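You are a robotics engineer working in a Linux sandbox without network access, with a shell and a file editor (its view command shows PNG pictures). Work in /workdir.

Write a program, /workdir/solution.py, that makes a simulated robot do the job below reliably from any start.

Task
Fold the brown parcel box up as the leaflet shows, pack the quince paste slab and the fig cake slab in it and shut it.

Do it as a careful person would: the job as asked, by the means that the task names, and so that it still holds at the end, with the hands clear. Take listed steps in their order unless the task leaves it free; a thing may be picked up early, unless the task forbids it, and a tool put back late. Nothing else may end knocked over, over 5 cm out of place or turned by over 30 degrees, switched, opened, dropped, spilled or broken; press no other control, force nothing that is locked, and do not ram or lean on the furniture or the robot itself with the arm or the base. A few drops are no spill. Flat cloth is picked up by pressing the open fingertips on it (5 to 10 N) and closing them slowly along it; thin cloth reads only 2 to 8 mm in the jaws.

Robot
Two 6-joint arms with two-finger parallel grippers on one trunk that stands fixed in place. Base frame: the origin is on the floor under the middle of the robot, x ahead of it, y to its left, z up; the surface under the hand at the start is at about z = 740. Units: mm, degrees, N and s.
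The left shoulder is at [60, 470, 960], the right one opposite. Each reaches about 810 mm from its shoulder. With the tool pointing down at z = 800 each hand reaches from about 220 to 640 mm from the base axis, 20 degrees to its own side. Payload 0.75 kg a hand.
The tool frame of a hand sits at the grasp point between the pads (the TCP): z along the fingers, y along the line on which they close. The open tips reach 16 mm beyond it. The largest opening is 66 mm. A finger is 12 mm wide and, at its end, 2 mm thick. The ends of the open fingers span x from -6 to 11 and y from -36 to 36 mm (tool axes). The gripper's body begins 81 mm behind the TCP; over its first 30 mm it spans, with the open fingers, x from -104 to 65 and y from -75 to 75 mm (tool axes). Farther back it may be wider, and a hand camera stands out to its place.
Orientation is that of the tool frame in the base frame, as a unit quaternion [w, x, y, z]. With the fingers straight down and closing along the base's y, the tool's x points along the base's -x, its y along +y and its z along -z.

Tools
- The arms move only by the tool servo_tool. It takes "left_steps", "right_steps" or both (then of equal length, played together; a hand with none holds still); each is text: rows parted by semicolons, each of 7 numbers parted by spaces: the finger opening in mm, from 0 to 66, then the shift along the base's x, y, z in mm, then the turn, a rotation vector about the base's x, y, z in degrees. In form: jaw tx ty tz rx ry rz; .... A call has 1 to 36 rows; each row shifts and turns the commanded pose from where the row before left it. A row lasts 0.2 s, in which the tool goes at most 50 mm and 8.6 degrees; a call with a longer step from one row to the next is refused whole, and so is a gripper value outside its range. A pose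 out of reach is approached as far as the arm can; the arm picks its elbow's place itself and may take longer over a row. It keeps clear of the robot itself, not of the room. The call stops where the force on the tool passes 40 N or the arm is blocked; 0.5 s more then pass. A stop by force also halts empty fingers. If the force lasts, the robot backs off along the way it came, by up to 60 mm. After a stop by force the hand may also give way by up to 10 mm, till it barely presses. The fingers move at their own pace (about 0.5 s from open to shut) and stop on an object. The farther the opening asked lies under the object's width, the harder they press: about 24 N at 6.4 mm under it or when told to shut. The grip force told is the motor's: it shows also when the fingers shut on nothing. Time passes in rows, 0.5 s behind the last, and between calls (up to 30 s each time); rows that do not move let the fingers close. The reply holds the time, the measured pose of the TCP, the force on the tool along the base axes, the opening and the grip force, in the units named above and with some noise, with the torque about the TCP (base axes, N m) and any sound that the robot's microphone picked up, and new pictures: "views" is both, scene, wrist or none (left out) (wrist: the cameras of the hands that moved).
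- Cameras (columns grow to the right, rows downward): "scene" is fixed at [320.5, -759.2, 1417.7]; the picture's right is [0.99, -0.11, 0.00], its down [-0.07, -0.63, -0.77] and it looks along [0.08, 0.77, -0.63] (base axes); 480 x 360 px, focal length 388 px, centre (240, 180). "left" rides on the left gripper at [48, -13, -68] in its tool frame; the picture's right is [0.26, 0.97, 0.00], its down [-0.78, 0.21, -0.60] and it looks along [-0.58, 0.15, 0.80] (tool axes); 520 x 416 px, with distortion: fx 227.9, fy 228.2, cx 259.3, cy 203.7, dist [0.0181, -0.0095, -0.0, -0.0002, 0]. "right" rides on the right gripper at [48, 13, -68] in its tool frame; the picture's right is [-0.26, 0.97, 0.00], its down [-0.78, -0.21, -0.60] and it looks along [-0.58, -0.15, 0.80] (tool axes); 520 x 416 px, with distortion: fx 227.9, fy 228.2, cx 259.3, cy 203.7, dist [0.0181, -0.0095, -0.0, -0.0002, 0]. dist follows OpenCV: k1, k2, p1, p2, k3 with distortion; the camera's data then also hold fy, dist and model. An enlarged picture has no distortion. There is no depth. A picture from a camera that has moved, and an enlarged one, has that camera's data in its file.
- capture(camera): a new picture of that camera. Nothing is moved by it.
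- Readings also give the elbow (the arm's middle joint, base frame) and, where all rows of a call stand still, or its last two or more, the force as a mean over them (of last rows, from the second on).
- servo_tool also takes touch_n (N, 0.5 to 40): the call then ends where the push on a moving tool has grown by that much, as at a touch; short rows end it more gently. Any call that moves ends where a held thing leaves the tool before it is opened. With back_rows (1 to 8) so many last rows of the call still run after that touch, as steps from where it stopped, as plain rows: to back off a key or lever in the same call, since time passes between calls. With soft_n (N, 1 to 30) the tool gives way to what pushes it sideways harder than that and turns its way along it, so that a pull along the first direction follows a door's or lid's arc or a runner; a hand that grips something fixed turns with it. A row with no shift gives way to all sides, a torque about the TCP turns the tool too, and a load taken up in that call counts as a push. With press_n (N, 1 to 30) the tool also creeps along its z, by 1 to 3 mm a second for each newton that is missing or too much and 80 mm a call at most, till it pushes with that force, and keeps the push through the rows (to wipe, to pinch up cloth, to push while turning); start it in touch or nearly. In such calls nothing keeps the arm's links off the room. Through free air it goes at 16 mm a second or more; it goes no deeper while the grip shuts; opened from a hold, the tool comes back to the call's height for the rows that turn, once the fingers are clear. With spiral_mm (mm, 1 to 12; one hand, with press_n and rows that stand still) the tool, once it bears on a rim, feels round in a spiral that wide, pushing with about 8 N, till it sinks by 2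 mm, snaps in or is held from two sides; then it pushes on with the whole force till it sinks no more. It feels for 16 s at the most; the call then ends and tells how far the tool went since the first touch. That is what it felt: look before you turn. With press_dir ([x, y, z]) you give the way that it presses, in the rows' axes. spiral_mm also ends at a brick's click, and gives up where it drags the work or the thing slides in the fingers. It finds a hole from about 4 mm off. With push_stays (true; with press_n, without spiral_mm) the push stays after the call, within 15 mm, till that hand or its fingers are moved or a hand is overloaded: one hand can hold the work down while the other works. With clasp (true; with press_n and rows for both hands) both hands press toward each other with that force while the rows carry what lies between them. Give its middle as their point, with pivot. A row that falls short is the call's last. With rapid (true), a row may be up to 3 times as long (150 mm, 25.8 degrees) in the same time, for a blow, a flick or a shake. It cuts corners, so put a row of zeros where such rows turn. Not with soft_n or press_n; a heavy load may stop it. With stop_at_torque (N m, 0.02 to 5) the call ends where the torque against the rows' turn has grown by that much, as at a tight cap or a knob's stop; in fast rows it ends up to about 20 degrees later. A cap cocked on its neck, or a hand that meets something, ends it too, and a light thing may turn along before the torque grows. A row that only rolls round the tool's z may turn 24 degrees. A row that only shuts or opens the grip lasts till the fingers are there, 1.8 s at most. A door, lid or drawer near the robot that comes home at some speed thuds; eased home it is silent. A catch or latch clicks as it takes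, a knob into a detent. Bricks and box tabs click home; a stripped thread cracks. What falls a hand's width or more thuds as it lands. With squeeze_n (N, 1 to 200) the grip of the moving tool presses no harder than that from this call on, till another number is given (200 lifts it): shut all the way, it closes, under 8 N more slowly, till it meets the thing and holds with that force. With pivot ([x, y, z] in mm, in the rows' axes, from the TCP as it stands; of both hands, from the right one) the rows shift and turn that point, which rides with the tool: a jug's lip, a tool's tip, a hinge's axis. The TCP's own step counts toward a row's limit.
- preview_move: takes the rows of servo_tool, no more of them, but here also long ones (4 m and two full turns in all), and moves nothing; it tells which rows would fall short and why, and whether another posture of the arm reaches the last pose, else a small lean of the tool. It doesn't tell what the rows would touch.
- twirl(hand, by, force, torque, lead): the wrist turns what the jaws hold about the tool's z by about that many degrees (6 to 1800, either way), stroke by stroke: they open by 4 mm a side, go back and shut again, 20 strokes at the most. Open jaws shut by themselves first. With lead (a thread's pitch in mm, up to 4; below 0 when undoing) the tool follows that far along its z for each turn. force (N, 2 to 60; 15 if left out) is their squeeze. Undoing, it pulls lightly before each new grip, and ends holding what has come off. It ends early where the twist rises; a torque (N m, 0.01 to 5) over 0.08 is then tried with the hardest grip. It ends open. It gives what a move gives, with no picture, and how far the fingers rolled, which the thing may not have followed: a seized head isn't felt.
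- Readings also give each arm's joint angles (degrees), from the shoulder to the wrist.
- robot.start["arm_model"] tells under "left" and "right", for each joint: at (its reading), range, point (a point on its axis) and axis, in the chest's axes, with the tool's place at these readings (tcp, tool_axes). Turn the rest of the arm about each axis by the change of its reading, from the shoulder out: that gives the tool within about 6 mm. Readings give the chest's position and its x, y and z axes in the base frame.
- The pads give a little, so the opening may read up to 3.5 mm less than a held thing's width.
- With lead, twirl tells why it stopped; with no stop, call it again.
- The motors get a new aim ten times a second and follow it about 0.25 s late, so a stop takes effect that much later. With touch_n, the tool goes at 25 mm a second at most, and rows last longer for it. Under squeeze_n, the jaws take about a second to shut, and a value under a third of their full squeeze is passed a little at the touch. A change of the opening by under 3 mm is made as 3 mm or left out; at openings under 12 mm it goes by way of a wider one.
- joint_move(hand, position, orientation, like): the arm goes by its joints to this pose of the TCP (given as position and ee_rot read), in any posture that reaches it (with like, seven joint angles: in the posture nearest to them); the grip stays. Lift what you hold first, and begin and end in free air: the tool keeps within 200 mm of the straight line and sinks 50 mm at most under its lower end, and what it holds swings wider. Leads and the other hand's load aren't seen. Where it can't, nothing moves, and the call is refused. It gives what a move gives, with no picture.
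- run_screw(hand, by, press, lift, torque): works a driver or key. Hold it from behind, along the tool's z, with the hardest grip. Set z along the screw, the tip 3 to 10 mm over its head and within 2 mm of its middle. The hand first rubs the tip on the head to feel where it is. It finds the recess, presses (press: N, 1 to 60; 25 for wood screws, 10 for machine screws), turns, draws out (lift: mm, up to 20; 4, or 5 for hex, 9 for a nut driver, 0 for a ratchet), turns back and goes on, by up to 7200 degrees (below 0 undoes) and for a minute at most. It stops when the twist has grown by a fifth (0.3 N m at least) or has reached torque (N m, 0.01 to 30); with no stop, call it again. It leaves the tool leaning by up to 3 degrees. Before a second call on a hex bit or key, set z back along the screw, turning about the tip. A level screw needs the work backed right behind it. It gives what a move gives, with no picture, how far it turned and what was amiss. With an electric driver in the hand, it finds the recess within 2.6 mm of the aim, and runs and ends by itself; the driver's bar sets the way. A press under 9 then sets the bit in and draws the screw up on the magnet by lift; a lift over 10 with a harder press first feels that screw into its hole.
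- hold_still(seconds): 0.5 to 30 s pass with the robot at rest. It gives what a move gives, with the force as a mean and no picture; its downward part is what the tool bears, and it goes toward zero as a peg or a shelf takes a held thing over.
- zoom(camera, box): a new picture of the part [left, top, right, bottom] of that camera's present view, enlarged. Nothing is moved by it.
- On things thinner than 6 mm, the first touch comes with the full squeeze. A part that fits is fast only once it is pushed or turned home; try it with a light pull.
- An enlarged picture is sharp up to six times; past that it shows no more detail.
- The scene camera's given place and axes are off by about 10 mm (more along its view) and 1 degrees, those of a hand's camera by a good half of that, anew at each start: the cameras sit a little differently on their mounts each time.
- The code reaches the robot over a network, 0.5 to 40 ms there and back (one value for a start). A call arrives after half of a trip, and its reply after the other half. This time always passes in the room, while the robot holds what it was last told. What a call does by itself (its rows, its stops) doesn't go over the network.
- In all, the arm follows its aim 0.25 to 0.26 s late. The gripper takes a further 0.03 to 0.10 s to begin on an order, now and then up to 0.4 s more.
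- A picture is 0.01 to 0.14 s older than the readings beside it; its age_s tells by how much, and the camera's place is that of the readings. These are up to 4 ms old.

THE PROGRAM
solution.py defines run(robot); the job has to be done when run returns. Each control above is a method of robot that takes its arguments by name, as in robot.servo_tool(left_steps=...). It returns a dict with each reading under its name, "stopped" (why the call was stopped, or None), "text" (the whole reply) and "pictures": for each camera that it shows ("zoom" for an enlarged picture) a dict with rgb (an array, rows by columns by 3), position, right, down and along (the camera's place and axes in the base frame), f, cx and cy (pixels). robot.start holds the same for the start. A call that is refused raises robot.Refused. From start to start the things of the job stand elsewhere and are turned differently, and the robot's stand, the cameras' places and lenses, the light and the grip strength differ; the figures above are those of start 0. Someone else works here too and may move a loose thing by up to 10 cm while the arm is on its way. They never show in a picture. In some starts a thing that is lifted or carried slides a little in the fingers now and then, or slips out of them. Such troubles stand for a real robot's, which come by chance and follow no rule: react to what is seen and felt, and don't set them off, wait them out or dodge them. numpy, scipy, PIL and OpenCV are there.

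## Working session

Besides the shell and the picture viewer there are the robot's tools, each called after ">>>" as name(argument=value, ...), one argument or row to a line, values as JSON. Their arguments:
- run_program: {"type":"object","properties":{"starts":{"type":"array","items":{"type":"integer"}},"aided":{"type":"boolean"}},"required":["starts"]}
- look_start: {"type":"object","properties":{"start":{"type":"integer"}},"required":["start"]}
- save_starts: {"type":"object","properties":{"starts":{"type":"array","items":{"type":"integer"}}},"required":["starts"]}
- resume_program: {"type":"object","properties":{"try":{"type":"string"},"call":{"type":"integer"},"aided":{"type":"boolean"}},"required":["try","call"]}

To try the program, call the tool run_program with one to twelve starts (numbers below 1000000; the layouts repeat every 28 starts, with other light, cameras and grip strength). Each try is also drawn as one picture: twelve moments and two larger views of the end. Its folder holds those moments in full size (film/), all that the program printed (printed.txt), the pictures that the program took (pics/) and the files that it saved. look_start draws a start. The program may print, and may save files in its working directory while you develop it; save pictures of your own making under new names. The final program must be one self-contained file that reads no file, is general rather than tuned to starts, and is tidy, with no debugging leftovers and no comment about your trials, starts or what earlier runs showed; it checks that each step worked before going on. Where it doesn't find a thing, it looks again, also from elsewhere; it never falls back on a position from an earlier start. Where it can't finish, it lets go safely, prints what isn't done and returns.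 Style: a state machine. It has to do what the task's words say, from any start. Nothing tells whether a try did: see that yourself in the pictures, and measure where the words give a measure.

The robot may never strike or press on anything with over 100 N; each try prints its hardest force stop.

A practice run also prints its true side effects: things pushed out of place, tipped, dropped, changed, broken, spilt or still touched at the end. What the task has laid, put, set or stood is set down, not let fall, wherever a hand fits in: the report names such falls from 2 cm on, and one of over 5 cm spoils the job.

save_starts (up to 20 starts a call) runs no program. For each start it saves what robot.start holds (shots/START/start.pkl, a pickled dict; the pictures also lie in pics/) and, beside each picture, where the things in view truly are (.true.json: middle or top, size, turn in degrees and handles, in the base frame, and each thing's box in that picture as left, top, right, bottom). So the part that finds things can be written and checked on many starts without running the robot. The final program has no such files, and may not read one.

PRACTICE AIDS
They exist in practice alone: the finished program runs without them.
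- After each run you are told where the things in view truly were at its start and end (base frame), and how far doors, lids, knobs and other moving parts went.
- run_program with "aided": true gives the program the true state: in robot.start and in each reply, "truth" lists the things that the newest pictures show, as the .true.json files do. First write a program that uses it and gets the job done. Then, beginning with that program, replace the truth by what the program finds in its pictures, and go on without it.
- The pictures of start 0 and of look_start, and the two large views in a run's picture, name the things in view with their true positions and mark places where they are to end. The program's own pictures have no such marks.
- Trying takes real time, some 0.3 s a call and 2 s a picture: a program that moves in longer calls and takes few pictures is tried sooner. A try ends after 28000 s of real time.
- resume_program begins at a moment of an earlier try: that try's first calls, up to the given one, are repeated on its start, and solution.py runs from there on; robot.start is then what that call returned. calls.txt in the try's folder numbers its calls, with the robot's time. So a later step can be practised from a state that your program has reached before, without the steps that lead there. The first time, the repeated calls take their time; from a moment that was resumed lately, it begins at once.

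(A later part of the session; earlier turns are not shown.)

View /workdir/v/a.png

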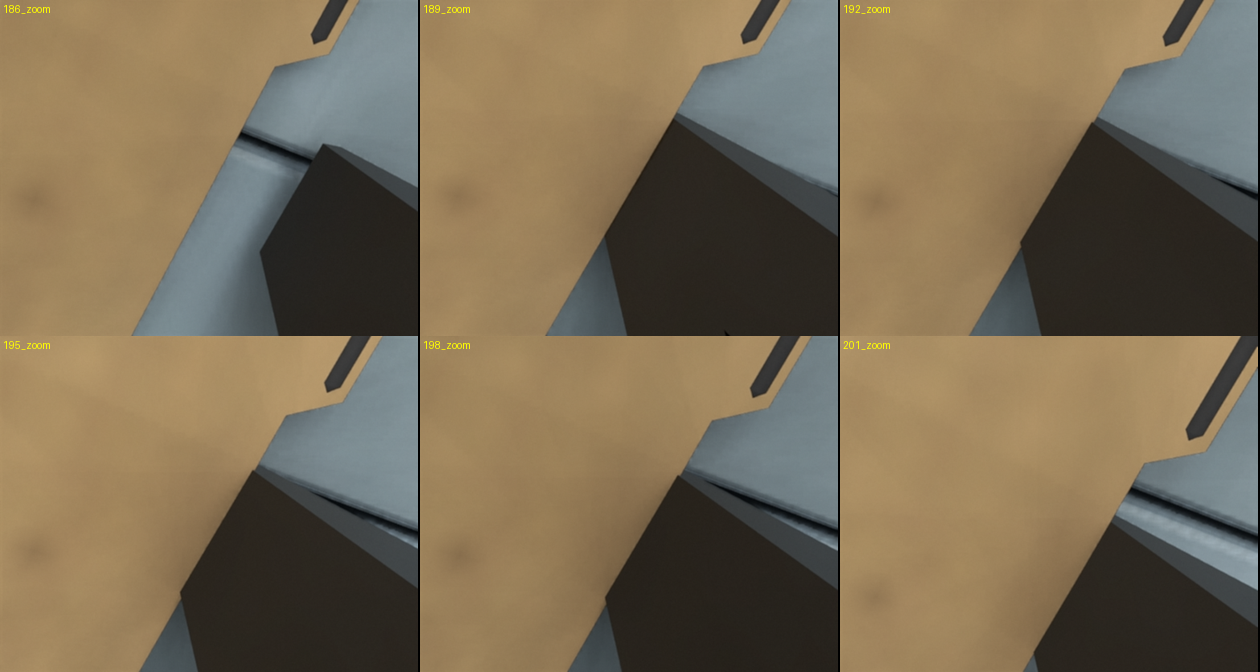

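```bash
cd /workdir && ls && wc -l src/*.py && cat src/a_math.py src/b_box.py
```

```text
chain.py
exp.py
exp2.py
exp_lock.py
kin.py
lib.py
lib0.py
log.pkl
model.py
old_e_job.txt
pics
runs
shots
solution.py
src
start0
tools
v
   57 src/a_math.py
   80 src/b_box.py
  194 src/c_vision.py
  211 src/d_arms.py
   89 src/dev.py
  196 src/e_work.py
  183 src/f_job.py
 1010 total
import re

import cv2
import numpy as np
from scipy.spatial.transform import Rotation

TABLE = 740.0
HANDS = ('left', 'right')
SIDE = {'left': 1, 'right': -1}
TIP = np.array([3.5, 0.0, 16.5])  # middle of the fingertips' ends, from the TCP, in tool axes
UP = np.array([0.0, 0.0, 1.0])


def unit(v):
    v = np.asarray(v, float)
    return v / np.linalg.norm(v)


def sind(a):
    return np.sin(np.radians(a))


def cosd(a):
    return np.cos(np.radians(a))


def rotv(v):
    """Rotation matrix of a rotation vector in degrees."""
    return cv2.Rodrigues(np.radians(np.asarray(v, float)))[0]


def log_rot(R):
    """Rotation vector, in degrees, of a rotation matrix."""
    return np.degrees(Rotation.from_matrix(R).as_rotvec())


def quat_rot(q):
    return Rotation.from_quat([q[1], q[2], q[3], q[0]]).as_matrix()


def frame(z, x=None, y=None):
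    """Tool axes with the given z, and x or y as near as can be to the one given."""
    z = unit(z)
    if x is not None:
        x = unit(np.asarray(x, float) - z * np.dot(x, z))
        y = np.cross(z, x)
    else:
        y = unit(np.asarray(y, float) - z * np.dot(y, z))
        x = np.cross(y, z)
    return np.column_stack([x, y, z])


def nearest_rotation(M):
    U, _, V = np.linalg.svd(M)
    return U @ V


# ---------------------------------------------------------------- the box
# Box axes: origin under the middle of the floor panel, u toward the lid, v to the left, z up.
# A box state is a dict of x, y, yaw and the angle of each crease (0 is flat).

def mirrored(points):
    return list(points) + [(u, -v) for u, v in points[::-1]]


def cut_blank():
    """Panel name -> (parent, point on its crease, crease axis, outline on the flat blank)."""
    panels = {
        'base': (None, None, None, mirrored([(-56.5, 98.2), (56.5, 98.2)])),
        'front': ('base', (-56.5, 0), (0, 1),
                  mirrored([(-111, 3), (-114, 8), (-121.4, 10.8), (-121.4, 95), (-56.5, 95)])),
        'back': ('base', (56.5, 0), (0, -1), mirrored([(56.5, 95), (121.6, 95)])),
        'lid': ('back', (121.6, 0), (0, -1), mirrored([(121.6, 87.6), (231.6, 87.6)])),
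        'flap': ('lid', (231.4, 0), (0, -1),
                 mirrored([(231.6, 82.5), (272.4, 82.4), (282.1, 79.7), (288.3, 72.1), (290.4, 61.7)])),
    }
    ear = [(59.6, 95), (59.8, 143.5), (63.3, 146.9), (103.8, 146.8), (117.6, 122.3), (119.3, 95)]
    outer = [(-57, 98.2), (-58.3, 102), (-58.3, 163.3), (58.3, 163.3), (58.3, 102), (57, 98.2)]
    top = [(-54, 163.3), (-53.7, 170.1), (53.7, 170.1), (54, 163.3)]
    half = [(-53.7, 170.1), (-50.9, 231.8), (-40.4, 231.8), (-39, 234.6), (-20.8, 234.6), (-19.4, 231.8)]
    inner = half + [(-u, v) for u, v in half[::-1]]
    wing = [(124.4, 87.6), (126.1, 98.2), (131.1, 109.1), (140.6, 120.6), (153.8, 131.8), (170.9, 142.6),
            (205.4, 142.8), (224.9, 87.6)]
    for side, s in SIDE.items():
        for name, parent, crease, points in (
                ('outer', 'base', 98.2, outer), ('top', side + ' outer', 163.3, top),
                ('inner', side + ' top', 170.1, inner), ('front ear', 'front', 95, [(-u, v) for u, v in ear[::-1]]),
                ('back ear', 'back', 95, ear), ('wing', 'lid', 87.2, wing)):
            panels[f'{side} {name}'] = (parent, (0, s * crease), (s, 0), [(u, s * v) for u, v in points[::s]])
    return panels


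PANELS = cut_blank()
NAMES = list(PANELS)
CARD = 3.0


def placed(box):
    """Panel name -> (R, t), which carries a point of the flat blank to its place in the room."""
    out = {}
    for name, (parent, at, axis, _) in PANELS.items():
        if parent is None:
            out[name] = (rotv([0, 0, box['yaw']]), np.array([box['x'], box['y'], TABLE]))
        else:
            R, t = out[parent]
            Q = rotv(np.array([*axis, 0.0]) * box.get(name, 0))
            pivot = np.array([*at, CARD / 2])
            out[name] = (R @ Q, t + R @ (pivot - Q @ pivot))
    return out


def edge_samples(step=5.0):
    rows = []
    for i, name in enumerate(NAMES):
        points = np.array(PANELS[name][3], float)
        for a, b in zip(points, np.roll(points, -1, 0)):
            n = int(round(np.linalg.norm(b - a) / step))
            rows += [(i, *(a + (b - a) * (j + 0.5) / n), *unit(b - a)) for j in range(n)]
    rows = np.array(rows)
    return rows[:, 0].astype(int), rows[:, 1:3], rows[:, 3:5]


EDGE_PANEL, EDGE_AT, EDGE_DIR = edge_samples()


def to_room(places, panel, points):
    R = np.array([places[n][0] for n in NAMES])[panel]
    t = np.array([places[n][1] for n in NAMES])[panel]
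    return np.einsum('nij,nj->ni', R, points) + t


def outline(places, name, z):
    points = np.array(PANELS[name][3], float)
    R, t = places[name]
    return np.c_[points, np.full(len(points), z)] @ R.T + t
```

```bash
cd /workdir && cat src/d_arms.py
```

```text
# ---------------------------------------------------------------- moving

JOINTS = [0, 1, 3, 4, 5, 6]
DEAD_BAND = np.array([0.22, 0.9, 0.45, 0.12, 0.2, 0.15])  # degrees that friction keeps each joint behind its aim
STIFFNESS = np.array([2200, 3200, 5000, 1200, 5000, 300.0])  # N mm for each degree off the aim


class Hitch(Exception):
    """A step could not be carried through."""


class Arm:
    """Kinematics of one arm from the robot's own model."""

    def __init__(self, model, chest):
        self.at = np.array(model['at'])[JOINTS]
        self.range = np.array(model['range'])[JOINTS]
        self.points = np.array(model['point'])[JOINTS] + chest
        self.axes = np.array([unit(model['axis'][i]) for i in JOINTS])
        self.tcp = np.array(model['tcp']) + chest
        self.tool = nearest_rotation(np.array(model['tool_axes']).T)

    def forward(self, q, jacobian=False):
        R, t, axes, points = np.eye(3), np.zeros(3), [], []
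        for axis, point, turn in zip(self.axes, self.points, q - self.at):
            axes.append(R @ axis)
            points.append(R @ point + t)
            Q = rotv(axis * turn)
            R, t = R @ Q, R @ (point - Q @ point) + t
        p, R = R @ self.tcp + t, R @ self.tool
        if not jacobian:
            return p, R
        return p, R, np.hstack([np.radians(np.cross(axes, p - np.array(points))), axes]).T

    def inverse(self, p, R, q):
        weight = np.array([1, 1, 1, 3, 3, 3.0])
        for _ in range(60):
            now, axes, J = self.forward(q, True)
            error = np.r_[p - now, log_rot(R @ axes.T)] * weight
            if np.linalg.norm(error) < 0.02:
                break
            J = J * weight[:, None]
            step = np.linalg.solve(J.T @ J + 0.01 * np.eye(6), J.T @ error)
            q = np.clip(q + step * min(1, 15 / np.abs(step).max()), self.range[:, 0], self.range[:, 1])
        return q, np.linalg.norm(error)


class Hand:
    """One hand. Poses are those of the point midway between the fingertips, corrected by the calibration:
    tip and axes are where it is, aim and R where it was last sent."""

    def __init__(self, name, start):
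        self.name = name
        self.arm = Arm(start['arm_model'][name], np.array(start['chest position'], float))
        self.offset, self.mount = np.zeros(6), np.zeros(6)
        self.lag = np.zeros(6)
        self.jaw = min(66, round(start[name + '_opening']))
        self.read(start)
        self.sync()

    def read(self, reply):
        self.told = (np.array(reply[self.name + '_position'], float), quat_rot(reply[self.name + '_ee_rot']))
        self.joints = self.arm.inverse(*self.told, np.array(reply[self.name + '_joint angles'])[JOINTS])[0]
        p, self.axes = self.arm.forward(self.joints + self.offset)
        self.tip = p + self.axes @ TIP
        self.force = np.array(reply[self.name + '_ft_force'])
        self.opening = reply[self.name + '_opening']

    def sync(self):
        """Take the place where the hand has come to rest as its aim."""
        self.q, self.aim, self.R = self.joints, self.tip, self.axes
        self.push = np.zeros(3)
        self.command = self.arm.forward(self.q + self.lag)

    def path(self, way, mm, deg):
        """Cut way points (tip, axes, jaw, push; None keeps the last) into steps of at most mm, deg and 3 N."""
        last, steps = (self.aim, self.R, self.jaw, self.push), []
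        for point in way:
            p, R, _, force = last
            last = q, Q, jaw, push = [old if new is None else new for old, new in zip(last, (*point, None, None, None))]
            turn = log_rot(Q @ R.T)
            n = int(np.ceil(max(1, np.linalg.norm(q - p) / mm, np.linalg.norm(turn) / deg, np.linalg.norm(push - force) / 3)))
            steps += [(p + (q - p) * i / n, rotv(turn * i / n) @ R, jaw, force + (push - force) * i / n)
                      for i in range(1, n + 1)]
        return steps

    def rows(self, steps):
        """Servo rows for the steps. Each joint is led by as much as it gives under the push that the fingertips are
        to exert, and by its dead band in the way that it last turned."""
        rows = []
        for tip, R, jaw, push in steps:
            q, miss = self.arm.inverse(tip - R @ TIP, R, self.q + self.offset)
            J = self.arm.forward(q, True)[2]
            lead = (np.degrees(J[:3].T @ push) + J[3:].T @ np.cross(R @ TIP, push)) / STIFFNESS
            q = q - self.offset
            watch(self, q, miss, tip)  # DEV
            self.lag = np.clip(self.lag + (q - self.q) * DEAD_BAND / 0.08, -DEAD_BAND, DEAD_BAND)
            p, Q = self.arm.forward(q + lead + self.lag)
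            shift, turn = p - self.command[0], log_rot(Q @ self.command[1].T)
            part = 1 / max(1, np.linalg.norm(shift) / 49, np.linalg.norm(turn) / 8.5)
            rows.append(' '.join(f'{value:.3f}' for value in (jaw, *(part * shift), *(part * turn))))
            self.command = (self.command[0] + part * shift, rotv(part * turn) @ self.command[1])
            self.q, self.aim, self.R, self.jaw, self.push = q, tip, R, jaw, push
        return ';'.join(rows)

    def camera_pose(self, view, offset, mount):
        p, R = self.arm.forward(view.joints + offset)
        return R @ rotv(mount[3:]) @ view.in_tool[0], p + R @ (view.in_tool[1] + mount[:3])


class Rig:
    """Both hands and the cameras."""

    def __init__(self, robot):
        self.robot = robot
        self.reply = robot.start
        self.hands = {name: Hand(name, robot.start) for name in HANDS}
        self.first_scene, self.scene_shift = robot.start['pictures']['scene'], np.zeros(6)

    def take(self, reply):
        self.reply = reply
        for hand in self.hands.values():
            hand.read(reply)

    def move(self, ways, mm=30, deg=6, free=False, **options):
        """Run way points for one or both hands. Card that slides out from between the fingers ends a call; the way
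        is then taken up again. Any other stop is a hitch."""
        paths = {name: self.hands[name].path(way, mm, deg) for name, way in ways.items()}
        count = max(len(path) for path in paths.values())
        for path in paths.values():
            path += [path[-1]] * (count - len(path))
        done = 0
        while done < count:
            rows = {name + '_steps': self.hands[name].rows(path[done:done + 36]) for name, path in paths.items()}
            self.take(self.robot.servo_tool(**rows, **options))
            remark(self)  # DEV
            stop = self.reply['stopped']
            if not stop:
                done += 36
                continue
            self.take(self.robot.hold_still(seconds=0.5))
            for hand in self.hands.values():
                hand.lag = np.zeros(6)
                hand.sync()
            row = re.search(r'row (\d+)', stop)
            if 'left the tool' not in stop or not row:
                raise Hitch(stop)
            done += max(1, int(row.group(1)) - 1)
        if free:
            for name in paths:
                self.hands[name].sync()

    def view(self, camera, picture=None):
        """A view from that camera, placed by the calibration."""
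        if picture is None:
            reply = self.robot.capture(camera=camera)
            note_truth(reply)  # DEV
            picture = reply['pictures'][camera]
        view = View(picture, camera)
        if camera in HANDS:
            hand = self.hands[camera]
            p, R = hand.told
            view.joints, view.in_tool = hand.joints, (R.T @ view.R, R.T @ (view.p - p))
            view.R, view.p = hand.camera_pose(view, hand.offset, hand.mount)
        else:
            view.R, view.p = rotv(self.scene_shift[3:]) @ view.R, view.p + self.scene_shift[:3]
        return view

    def close_view(self, point, radius):
        """An enlarged view from the scene camera of the room round a point."""
        whole = self.view('scene', self.first_scene)
        size = np.array(whole.rgb.shape[1::-1])
        centre, depth = whole.project(point)
        half = np.minimum(radius * whole.f / depth * np.array([1, 0.75]), size / 2)
        centre = np.clip(centre, half, size - half)
        reply = self.robot.zoom(camera='scene', box=[int(value) for value in (*(centre - half), *(centre + half))])
        note_truth(reply)  # DEV
        return self.view('scene', reply['pictures']['zoom'])

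    def calibrate(self, box, views):
        """Find joint offsets, camera mounts and the blank's place from views already matched to the blank.

        Returns the blank's place and the worst view's median misfit in pixels."""
        arm_sigma = [1, 0.5, 0.5, 2, 2, 2] + [6] * 3 + [0.5] * 3
        sigma = np.array([50, 50, 20] + arm_sigma * 2 + [12] * 3 + [1] * 3)

        def state(x):
            return {'x': box['x'] + x[0], 'y': box['y'] + x[1], 'yaw': box['yaw'] + x[2]}

        def misfits(x):
            places, out = placed(state(x)), []
            for v in views:
                if v.camera in HANDS:
                    own = x[3 + 12 * HANDS.index(v.camera):]
                    pose = self.hands[v.camera].camera_pose(v, own[:6], own[6:12])
                else:
                    pose = rotv(x[30:33]) @ v.told[0], v.told[1] + x[27:30]
                out.append(v.misfit(places, v.matches, pose))
            return out

        x = np.zeros(len(sigma))
        for width in (8, 2, 0.8):
            x, _ = robust_step(lambda x: np.concatenate(misfits(x)), x, sigma, width)
        for i, hand in enumerate(self.hands.values()):
            hand.offset, hand.mount = x[3 + 12 * i:][:6], x[9 + 12 * i:][:6]
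            hand.read(self.reply)
            hand.sync()
        self.scene_shift = x[27:33]
        return state(x), max(np.median(np.abs(m)) for m in misfits(x))
```

```bash
cd /workdir && cat src/e_work.py
```

```text
# ---------------------------------------------------------------- working on card

STILL = (None,)
SLACK = np.zeros(3)
OTHER = {'left': 'right', 'right': 'left'}
CLEAR = 250  # fingertips this high over the table pass over everything


def lean(hand, toward_u=0.0, outward=0.0, spin=0.0):
    """Tool axes pointing down, the wrist leaning ahead and to its own side; at spin 0 the camera faces the robot."""
    s = SIDE[hand]
    back = np.array([sind(toward_u), s * sind(outward), np.sqrt(1 - sind(toward_u) ** 2 - sind(outward) ** 2)])
    return frame(-back, x=[-cosd(spin), s * sind(spin), 0])


def astride(inward, R, jaw=66):
    """From the outer fingertip to the middle between the tips."""
    return jaw / 2 * np.sign(R[:, 1] @ inward) * R[:, 1]


def sprung_back(peak):
    """The angle at which a crease rests after it was bent to the peak."""
    return 0.57 * (peak - 14)


class Fold:
    """A panel that turns about its crease, which yields at that moment (N mm). Flat, it points against inward;
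    at 90 degrees it points up."""

    def __init__(self, crease, inward, length, moment, up=UP):
        self.crease, self.inward, self.length, self.moment, self.up = crease, inward, length, moment, up

    def turn(self, angle):
        return rotv(np.cross(self.up, self.inward) * angle)

    def directions(self, angle):
        """Away from the crease, and the way the panel turns."""
        return self.turn(angle) @ -self.inward, self.turn(angle) @ self.up

    def at(self, angle, radius=None, side=0):
        """Point in the panel (side 0) or on its outer face (side 1), at its edge unless a radius is given."""
        radial, onward = self.directions(angle)
        return self.crease + (self.length if radius is None else radius) * radial - side * CARD / 2 * onward

    def push(self, angle, turning, pressing):
        """Push at the edge; its parts round the crease and toward it are shares of what makes the crease yield."""
        radial, onward = self.directions(angle)
        return self.moment / self.length * (turning * onward - pressing * radial)


class Bench:
    """The rig, the box as it was last seen, and the moves that all the steps of the job are made of."""

    def __init__(self, robot):
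        self.rig = Rig(robot)
        self.hands = self.rig.hands
        self.box = None

    @property
    def axes(self):
        return rotv([0, 0, self.box['yaw']])

    def at(self, u, v, z):
        return self.axes @ [u, v, z] + [self.box['x'], self.box['y'], TABLE]

    def angle(self, name):
        return self.box.get(name, 0)

    def on_panel(self, name, u, v, z, **angles):
        """Room place of a point of the flat blank, and the panel's turn, with some creases at other angles."""
        R, t = placed({**self.box, **angles})[name]
        return R @ [u, v, z] + t, R

    def lean(self, name, *angles):
        return self.axes @ lean(name, *angles)

    def look(self, *moved, hands=HANDS):
        """Update the box from new pictures; moved names the creases that may be far from their last angles."""
        views = [self.rig.view(name) for name in hands] + [self.rig.close_view(self.at(50, 0, 50), 330)]
        self.box, spread, count = track_box(self.box, views, moved)
        report(self, views, spread, count)  # DEV

    def way_to(self, name, tip, R, jaw, height=110):
        """Way points up to a height over the table, across, and down to a pose; a long spin goes the way the wrist can."""
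        hand = self.hands[name]
        start, end = (np.r_[p[:2], max(p[2], TABLE + height)] for p in (hand.aim, tip))
        first, last = ((np.degrees(np.arctan2(SIDE[name] * Q[1, 0], -Q[0, 0])) + 125) % 360 - 125 for Q in (hand.R, R))
        middle = [((start + end) / 2, lean(name, 0, 10, (first + last) / 2))] if abs(last - first) > 120 else []
        return [(start, None, None, SLACK), *middle, (end, R, jaw), (tip,), STILL]

    def travel(self, name, tip, R, jaw, height=110):
        self.rig.move({name: self.way_to(name, tip, R, jaw, height)}, mm=40, deg=8, free=True, squeeze_n=200)

    def stand_back(self, names=HANDS):
        """Take the hands up and away to where their cameras see the whole box."""
        ways = {}
        for name in names:
            hand = self.hands[name]
            post = np.array([self.box['x'] - 30, self.box['y'] + SIDE[name] * 190, TABLE + CLEAR])
            ways[name] = [(hand.tip, None, None, SLACK), (hand.tip + 15 * UP,)] if hand.tip[2] < TABLE + CLEAR - 20 else []
            rise = self.way_to(name, post, lean(name, 0, 0, 10), 66, CLEAR)
            ways[name] += rise + [STILL]
        self.rig.move(ways, mm=40, deg=8, free=True, squeeze_n=200)

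    def hold(self, name, u, v, R, force=17, height=110):
        """Pin the card to the table with the shut fingertips."""
        spot = self.at(u, v, CARD + 0.5)
        self.travel(name, spot + 14 * UP, R, 0, height)
        self.rig.move({name: [(spot, R), (None, None, None, -force * UP), STILL]}, mm=5)

    def work(self, name, way, mm=9, deg=6, **options):
        """Run way points that push on the card. If the other hand pins it, that one meets the level part of the push."""
        path, other = self.hands[name].path(way, mm, deg), self.hands[OTHER[name]]
        ways = {name: path}
        if other.push[2] < -1:
            ways[other.name] = [(None, None, None, np.r_[-0.8 * push[:2], other.push[2]]) for *_, push in path]
        self.rig.move(ways, mm + 1, deg + 1, **options)

    def scoop(self, name, fold, R, peak=46):
        """Give a flat panel a first bend: the outer finger lands beside its edge, presses on the edge and lifts it."""
        hand, shift = self.hands[name], astride(fold.inward, R) + (5 * abs(R[2, 0]) + 0.7 - CARD / 2) * UP

        def ramp(height):
            return fold.at(0) + shift - (4.5 + 1.2 * height) * fold.inward + height * UP

        self.travel(name, ramp(14), R, 66)
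        self.rig.move({name: [(ramp(7), R), STILL]}, mm=5, free=True)
        self.rig.move({name: [(ramp(1.5), R), STILL]}, mm=5, free=True)
        self.rig.move({name: [(ramp(0), R), (fold.at(0) + shift,)]}, mm=2)
        print('   down', self.axes.T @ (hand.tip - hand.aim))  # DEV
        way = [(fold.at(a) + shift, R, 66, fold.push(a, min(1, a / 8), 1.9)) for a in (0, 2, 4, 8, *range(16, peak + 1, 6))]
        self.work(name, way)
        peek(self, name, 'scooped')  # DEV
        rest = fold.at(sprung_back(peak)) + shift
        self.work(name, [(rest, R, 66, SLACK), (rest - 8 * fold.inward + 10 * UP,)])

    def fold_over(self, name, fold, R, rest, peak, depth=15):
        """Get the outer finger under a bent panel's edge, push the panel round to the peak and ease it back."""
        along, end = R[:, 2], max(rest, sprung_back(peak))
        flush = np.degrees(np.arctan2(-along[2], along @ fold.inward))
        first = min(depth, (fold.at(rest, side=1)[2] - TABLE - 4) / -along[2] - 5 * abs(R[2, 0]))

        def place(a, load=0.0, gap=0.0, height=0.0):
            deep = np.interp(a, [rest + 15, max(flush, rest + 16)], [first, depth])
            finger = fold.at(a, side=1) + deep * along if a < flush else fold.at(a, fold.length - deep, 1)
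            jaw = np.interp(a, [35, 75, 120], [66, 32, 22])
            return finger + astride(fold.inward, R, jaw) - gap * fold.inward + height * UP, R, jaw, fold.push(a, load, load / 2)

        if np.linalg.norm(self.hands[name].aim - place(rest)[0]) > 45:
            self.travel(name, *place(rest, 0, 11, 30)[:3])
        self.rig.move({name: [place(rest, 0, 11, 8), STILL]}, free=True)
        way = [place(rest, 0, 11), place(rest)]
        way += [place(a, min(1, (a - rest) / (0.75 * rest + 14))) for a in (*np.arange(rest + 6, peak - 4, 8), peak)]
        self.work(name, way + [STILL], squeeze_n=10)
        peek(self, name, 'peak')  # DEV
        way = [place(a, (a - end) / (peak - end)) for a in np.linspace(peak, end, 7)[1:]]
        self.work(name, way + [place(end, 0, 8, 20), place(end, 0, 14, 50), STILL], mm=15)

    def twist(self, folds, poses, peak):
        """Pinch the flat tabs on both sides of an upright panel. Each hand in turn bends its tab; the other holds."""
        def grip(name, angle, away=0):
            R = folds[name].turn(angle) @ poses[name]
            return folds[name].at(angle) - away * R[:, 2], R

        self.rig.move({h: self.way_to(h, *grip(h, 0, 50), 40, 130) for h in folds}, mm=40, deg=8, free=True, squeeze_n=200)
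        self.rig.move({h: [grip(h, 0), STILL] for h in folds}, mm=15)
        self.rig.move({h: [(None, None, 0), STILL] for h in folds})
        rest = sprung_back(peak) - 5
        for name in folds:
            peek(self, name, 'pinched')  # DEV
            self.rig.move({name: [grip(name, a) for a in np.linspace(0, peak, 20)] + [STILL]}, deg=8)
            peek(self, name, 'twisted')  # DEV
            self.rig.move({name: [grip(name, a) for a in np.linspace(peak, rest, 11)]}, deg=8)
        self.rig.move({h: [(None, None, 30), STILL, STILL, grip(h, rest, 60)] for h in folds})

    def crimp(self, folds, poses, radius=32):
        """Push bent tabs round with one finger and pinch them flat against their panel, which the other finger backs.

        Returns the gap that was left between the fingers of each hand."""
        def place(name, angle, gap=0, away=0):
            fold, R = folds[name], poses[name]
            finger = fold.at(angle, radius, 1) - (4 + gap) * fold.inward
            jaw = radius * sind(max(angle, 90)) + np.interp(angle, [90, 150], [10, 3])
            return finger - jaw / 2 * fold.up - away * R[:, 2], R, jaw

        self.rig.move({h: self.way_to(h, *place(h, 45, 16, 55), 130) for h in folds}, mm=40, deg=8, free=True, squeeze_n=200)
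        self.rig.move({h: [place(h, 45, 16), STILL] for h in folds}, mm=15)
        peek(self, 'left', 'beside')  # DEV
        self.rig.move({h: [place(h, a) for a in range(45, 151, 7)] + [STILL] for h in folds}, mm=6)
        peek(self, 'left', 'round')  # DEV
        self.rig.move({h: [(*place(h, 172)[:2], 0), STILL, STILL] for h in folds}, squeeze_n=16)
        for h in folds: peek(self, h, 'crimped')  # DEV
        gaps = {h: self.hands[h].opening for h in folds}
        self.rig.move({h: [place(h, a) for a in range(150, 79, -10)] + [place(h, 80, 12), place(h, 80, 12, 60)] for h in folds},
                      squeeze_n=200)
        return gaps
```

```bash
cd /workdir && cat src/f_job.py
```

```text
# ---------------------------------------------------------------- the steps of the job

SURVEY = (((-50, 150, 250), (0, 0, 0)), ((-10, 150, 150), (0, 20, 0)), ((50, 160, 120), (20, 38, 0)),
          ((30, 150, 120), (10, 25, 50)), ((60, 150, 140), (0, 0, 95)), ((60, 150, 150), (-22, 0, 45)),
          ((0, 150, 150), (0, 10, -40)), ((-30, 190, CLEAR), (0, 0, 10)))
NEAR, FAR = 305, 378  # x of the box: flat it must stay clear of the leaflet, later its front must clear the robot


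class Job(Bench):
    def survey(self):
        """Look at the flat blank from several sides and calibrate the arms and cameras on it."""
        rig = self.rig
        views = [rig.view(c, rig.reply['pictures'][c]) for c in (*HANDS, 'scene')]
        box = search_blank(views)
        box, _, _ = fit_box(box, views, {'x': 30, 'y': 30, 'yaw': 5}, [(12, 2.5)] * 3, (30, 24, 16, 10))
        self.box, kept = box, []
        for (dx, dy, z), angles in SURVEY:
            rig.move({h: [(np.array([box['x'] + dx, box['y'] + SIDE[h] * dy, TABLE + z]), lean(h, *angles), 66), STILL, STILL]
                      for h in HANDS}, mm=40, deg=7.5, free=True, views='wrist')
            kept += [rig.view(h, rig.reply['pictures'][h]) for h in HANDS]
        kept.append(rig.close_view(self.at(50, 0, 50), 330))
        counts = [fit_box(box, [v], {}, [(15, 4)], (36, 30, 24, 16, 10, 6, 4, 3))[2] for v in kept]
        self.box, worst = rig.calibrate(box, [v for v, n in zip(kept, counts) if n > 60])
        print(counts, 'worst', worst)  # DEV
        self.look()

    def lies_at(self, x):
        return abs(self.box['x'] - x) < 7 and abs(self.box['y']) < 12 and abs(self.box['yaw']) < 3

    def drag(self, x):
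        """Slide the blank under both hands till it lies straight ahead of the robot."""
        start, goal = dict(self.box), {'x': x, 'y': 0, 'yaw': 0}
        u = np.clip(122 * np.tan(np.radians(start['yaw'])), -42, 42)

        def spot(name, z):
            return self.at(SIDE[name] * u, SIDE[name] * (122 - abs(u) / 2), z), lean(name, 0, 3, 15), 0

        self.rig.move({h: self.way_to(h, *spot(h, 18)) for h in HANDS}, mm=40, deg=8, free=True, squeeze_n=200)
        ways = {h: [spot(h, CARD + 0.5), (None, None, None, -7 * UP), STILL] for h in HANDS}
        ends = {h: spot(h, 0)[0] for h in HANDS}
        for part in np.linspace(0, 1, 9)[1:]:
            self.box = {**start, **{key: start[key] + part * (goal[key] - start[key]) for key in goal}}
            for h in HANDS:
                pull = spot(h, 0)[0] - ends[h]
                ways[h].append((*spot(h, CARD + 0.5), 2 * pull / max(np.linalg.norm(pull), 1) - 7 * UP))
                ends[h] = spot(h, 0)[0]
        self.rig.move({h: way + [STILL] for h, way in ways.items()}, mm=6)
        self.stand_back()
        self.look()

    def crease_back_ear(self, name):
        """Fold a back ear flat onto the back wall, so that it springs back to stand upright."""
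        s, ear = SIDE[name], name + ' back ear'
        self.hold(OTHER[name], 84, -s * 35, self.lean(OTHER[name], 0, 28, 0))
        fold = Fold(self.at(84, s * 95, CARD / 2), self.axes @ [0, -s, 0], 52, 160)
        if self.angle(ear) < 14:
            self.scoop(name, fold, self.lean(name, 0, 8, 0), 52)
        self.fold_over(name, fold, self.lean(name, 0, 25, 0), max(20, self.angle(ear)), 169)
        self.stand_back()
        self.look(ear)

    def ear_grip(self, name, angle, tilt, spin):
        """Pose that pinches a back ear near its tip, with the back wall at that angle."""
        tip, _ = self.on_panel(f'{name} back ear', 76 + spin / 18, SIDE[name] * 134, CARD / 2, back=angle, **{f'{name} back ear': 90})
        return tip, self.lean(name, tilt, 0, spin)

    def crease_back(self):
        """Turn the back wall up by both its ears, as far as the wrists can follow, and ease it back to rest."""
        start = self.angle('back')
        peak = min(94, start + 68)
        rest = sprung_back(peak - 4) + 3

        def grips(angle, load=0.0, away=0.0):
            poses = {h: self.ear_grip(h, angle, 22 - (angle - start), 0) for h in HANDS}
            return {h: (tip - away * R[:, 2], R, None, -load * UP) for h, (tip, R) in poses.items()}

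        self.rig.move({h: self.way_to(h, *grips(start, 0, 45)[h][:2], 36, 130) for h in HANDS}, mm=40, deg=8, free=True, squeeze_n=200)
        self.rig.move({h: [grips(start)[h], STILL] for h in HANDS}, mm=15)
        self.rig.move({h: [(None, None, 0), STILL] for h in HANDS})
        peek(self, 'left', 'pinched')  # DEV
        up = [grips(a, np.interp(a, [start, start + 8, peak], [0, 2, 6])) for a in np.linspace(start, peak, 17)[1:]]
        self.rig.move({h: [step[h] for step in up] + [STILL] for h in HANDS})
        peek(self, 'left', 'raised')  # DEV
        down = [grips(a, np.interp(a, [rest, peak], [1, 6])) for a in np.linspace(peak, rest, 13)[1:]]
        self.rig.move({h: [step[h] for step in down] + [STILL] for h in HANDS})
        peek(self, 'left', 'eased')  # DEV
        self.rig.move({h: [(None, None, 36), STILL, STILL, grips(rest, 0, 70)[h]] for h in HANDS})
        self.stand_back()
        self.look('back')

    def front_fold(self, v):
        return Fold(self.at(-56.5, v, CARD / 2), self.axes @ [1, 0, 0], 64.9, 400)

    def crease_front(self):
        """Lift the front wall off the table and push it nearly upright."""
        self.hold('right', -25, 0, self.lean('right', 18, 24, -90), height=140)
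        fold, R = self.front_fold(22), self.lean('left', -6, 18, 90)
        if self.angle('front') < 14:
            self.scoop('left', fold, R)
        self.fold_over('left', fold, R, max(18, self.angle('front')), 80)
        self.stand_back()
        self.look('front')

    def stand_front(self, peak):
        """Fold the front wall down over the floor, so far that it springs back to stand upright."""
        self.hold('right', 33, -17, self.lean('right', 7, 20, -90), 19, 140)
        self.fold_over('left', self.front_fold(35), self.lean('left', -12, 22, 90), self.angle('front'), peak)
        self.stand_back()
        self.look('front')

    def front_ear_folds(self):
        folds = {}
        for h, s in SIDE.items():
            crease, R = self.on_panel('front', -90, s * 95, CARD / 2)
            folds[h] = Fold(crease, self.axes @ [0, -s, 0], 39, 160, R[:, 2])
        return folds

    def bend_front_ears(self):
        self.twist(self.front_ear_folds(), {h: self.lean(h, self.angle('front') - 90, 0, -90) for h in HANDS}, 132)
        self.stand_back()
        self.look('front', *(h + ' front ear' for h in HANDS))

    def fold_front_ears(self):
        gaps = self.crimp(self.front_ear_folds(), {h: self.lean(h, self.angle('front') - 85, 15, -90) for h in HANDS})
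        self.box.update({h + ' front ear': 90 for h in HANDS if gaps[h] > 4})
        self.stand_back()
        self.look('front', *(h + ' front ear' for h in HANDS))

    def crease_side(self, name):
        """Lift a side off the table and push it nearly upright."""
        s, wall = SIDE[name], name + ' outer'
        self.hold(OTHER[name], -8, s * 20, self.lean(OTHER[name], 0, 15, 0), height=130)
        fold = Fold(self.at(-8, s * 98.2, CARD / 2), self.axes @ [0, -s, 0], 133.6, 230)
        if self.angle(wall) < 10:
            self.scoop(name, fold, self.lean(name, 0, 8, 0))
        self.fold_over(name, fold, self.lean(name, 0, 25, 0), max(15, self.angle(wall)), 82)
        self.stand_back()
        self.look(wall, name + ' top')

    def back_grip(self, name, angle, start, away=0.0):
        tip, R = self.ear_grip(name, angle, np.interp(angle, [start, 88], [18, -20]), 180)
        return tip - away * R[:, 2], R, None, -np.interp(angle, [start + 5, 88], [0, 11]) * UP

    def raise_back(self, name):
        """Pinch that hand's back ear and hold the back wall upright by it."""
        start = self.angle('back')
        self.travel(name, *self.back_grip(name, start, start, 45)[:2], 36, 140)
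        self.rig.move({name: [self.back_grip(name, start, start), STILL]}, mm=15)
        self.rig.move({name: [(None, None, 0), STILL]})
        peek(self, name, 'pinched')  # DEV
        self.rig.move({name: [self.back_grip(name, a, start) for a in np.linspace(start, 88, 14)[1:]] + [STILL]})
        peek(self, name, 'raised')  # DEV

    def fork(self, name, v, z, tilt, jaw, finger=1):
        """Pose astride a side wall, by the place of the outer fingertip (finger 1) or the inner one (-1)."""
        s = SIDE[name]
        R = self.lean(name, 0, tilt, np.interp(tilt, [12, 25], [180, np.interp(v, [140, 235], [166, 140])]))
        return self.at(-18, s * v, z) + finger * astride(self.axes @ [0, -s, 0], R, jaw), R, jaw

    def side_edge(self, name):
        """Distance and angle of a side's free edge from the crease of its outer wall."""
        s = SIDE[name]
        _, v, z = self.axes.T @ (self.on_panel(name + ' inner', 0, s * 231.8, CARD / 2)[0] - self.at(0, s * 98.2, CARD / 2))
        return np.hypot(v, z), np.degrees(np.arctan2(z, s * v))

    def roll_side(self, name):
        """Push a side up and over its ears with the inner finger; the outer one backs the wall for the last pinch."""
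        rig, (length, start) = self.rig, self.side_edge(name)

        def under_edge(a, gap=0, height=0):
            depth, jaw = np.interp(a, [start, 85], [12, 20]), np.interp(a, [start, 85], [24, 66])
            return self.fork(name, 100.7 + length * cosd(a) + gap, 1.5 + length * sind(a) - depth + height, 28, jaw, -1)

        self.travel(name, *under_edge(start, 20, 10), 150)
        rig.move({name: [under_edge(start, 15)] + [under_edge(a) for a in np.linspace(start, 90, 8)] + [STILL]}, mm=15)
        peek(self, name, 'upright')  # DEV
        rig.move({name: [self.fork(name, v, z, 28, 66) for v, z in ((141, 71), (124, 54), (111, 42))] + [STILL]}, mm=8)
        peek(self, name, 'broken')  # DEV
        way = ((104, 33, 23, 60), (101, 26, 14, 52), (100, 21, 6, 44), (99.7, 18, 2, 37), (99.7, 15, 0, 31))
        rig.move({name: [self.fork(name, *point) for point in way] + [STILL]}, mm=5, deg=3)
        peek(self, name, 'down')  # DEV
        rig.move({name: [(*self.fork(name, 99.7, 15, 0, width)[:2], 0) for width in (20, 10)] + [STILL] * 2}, squeeze_n=200)
        peek(self, name, 'pinch')  # DEV
```

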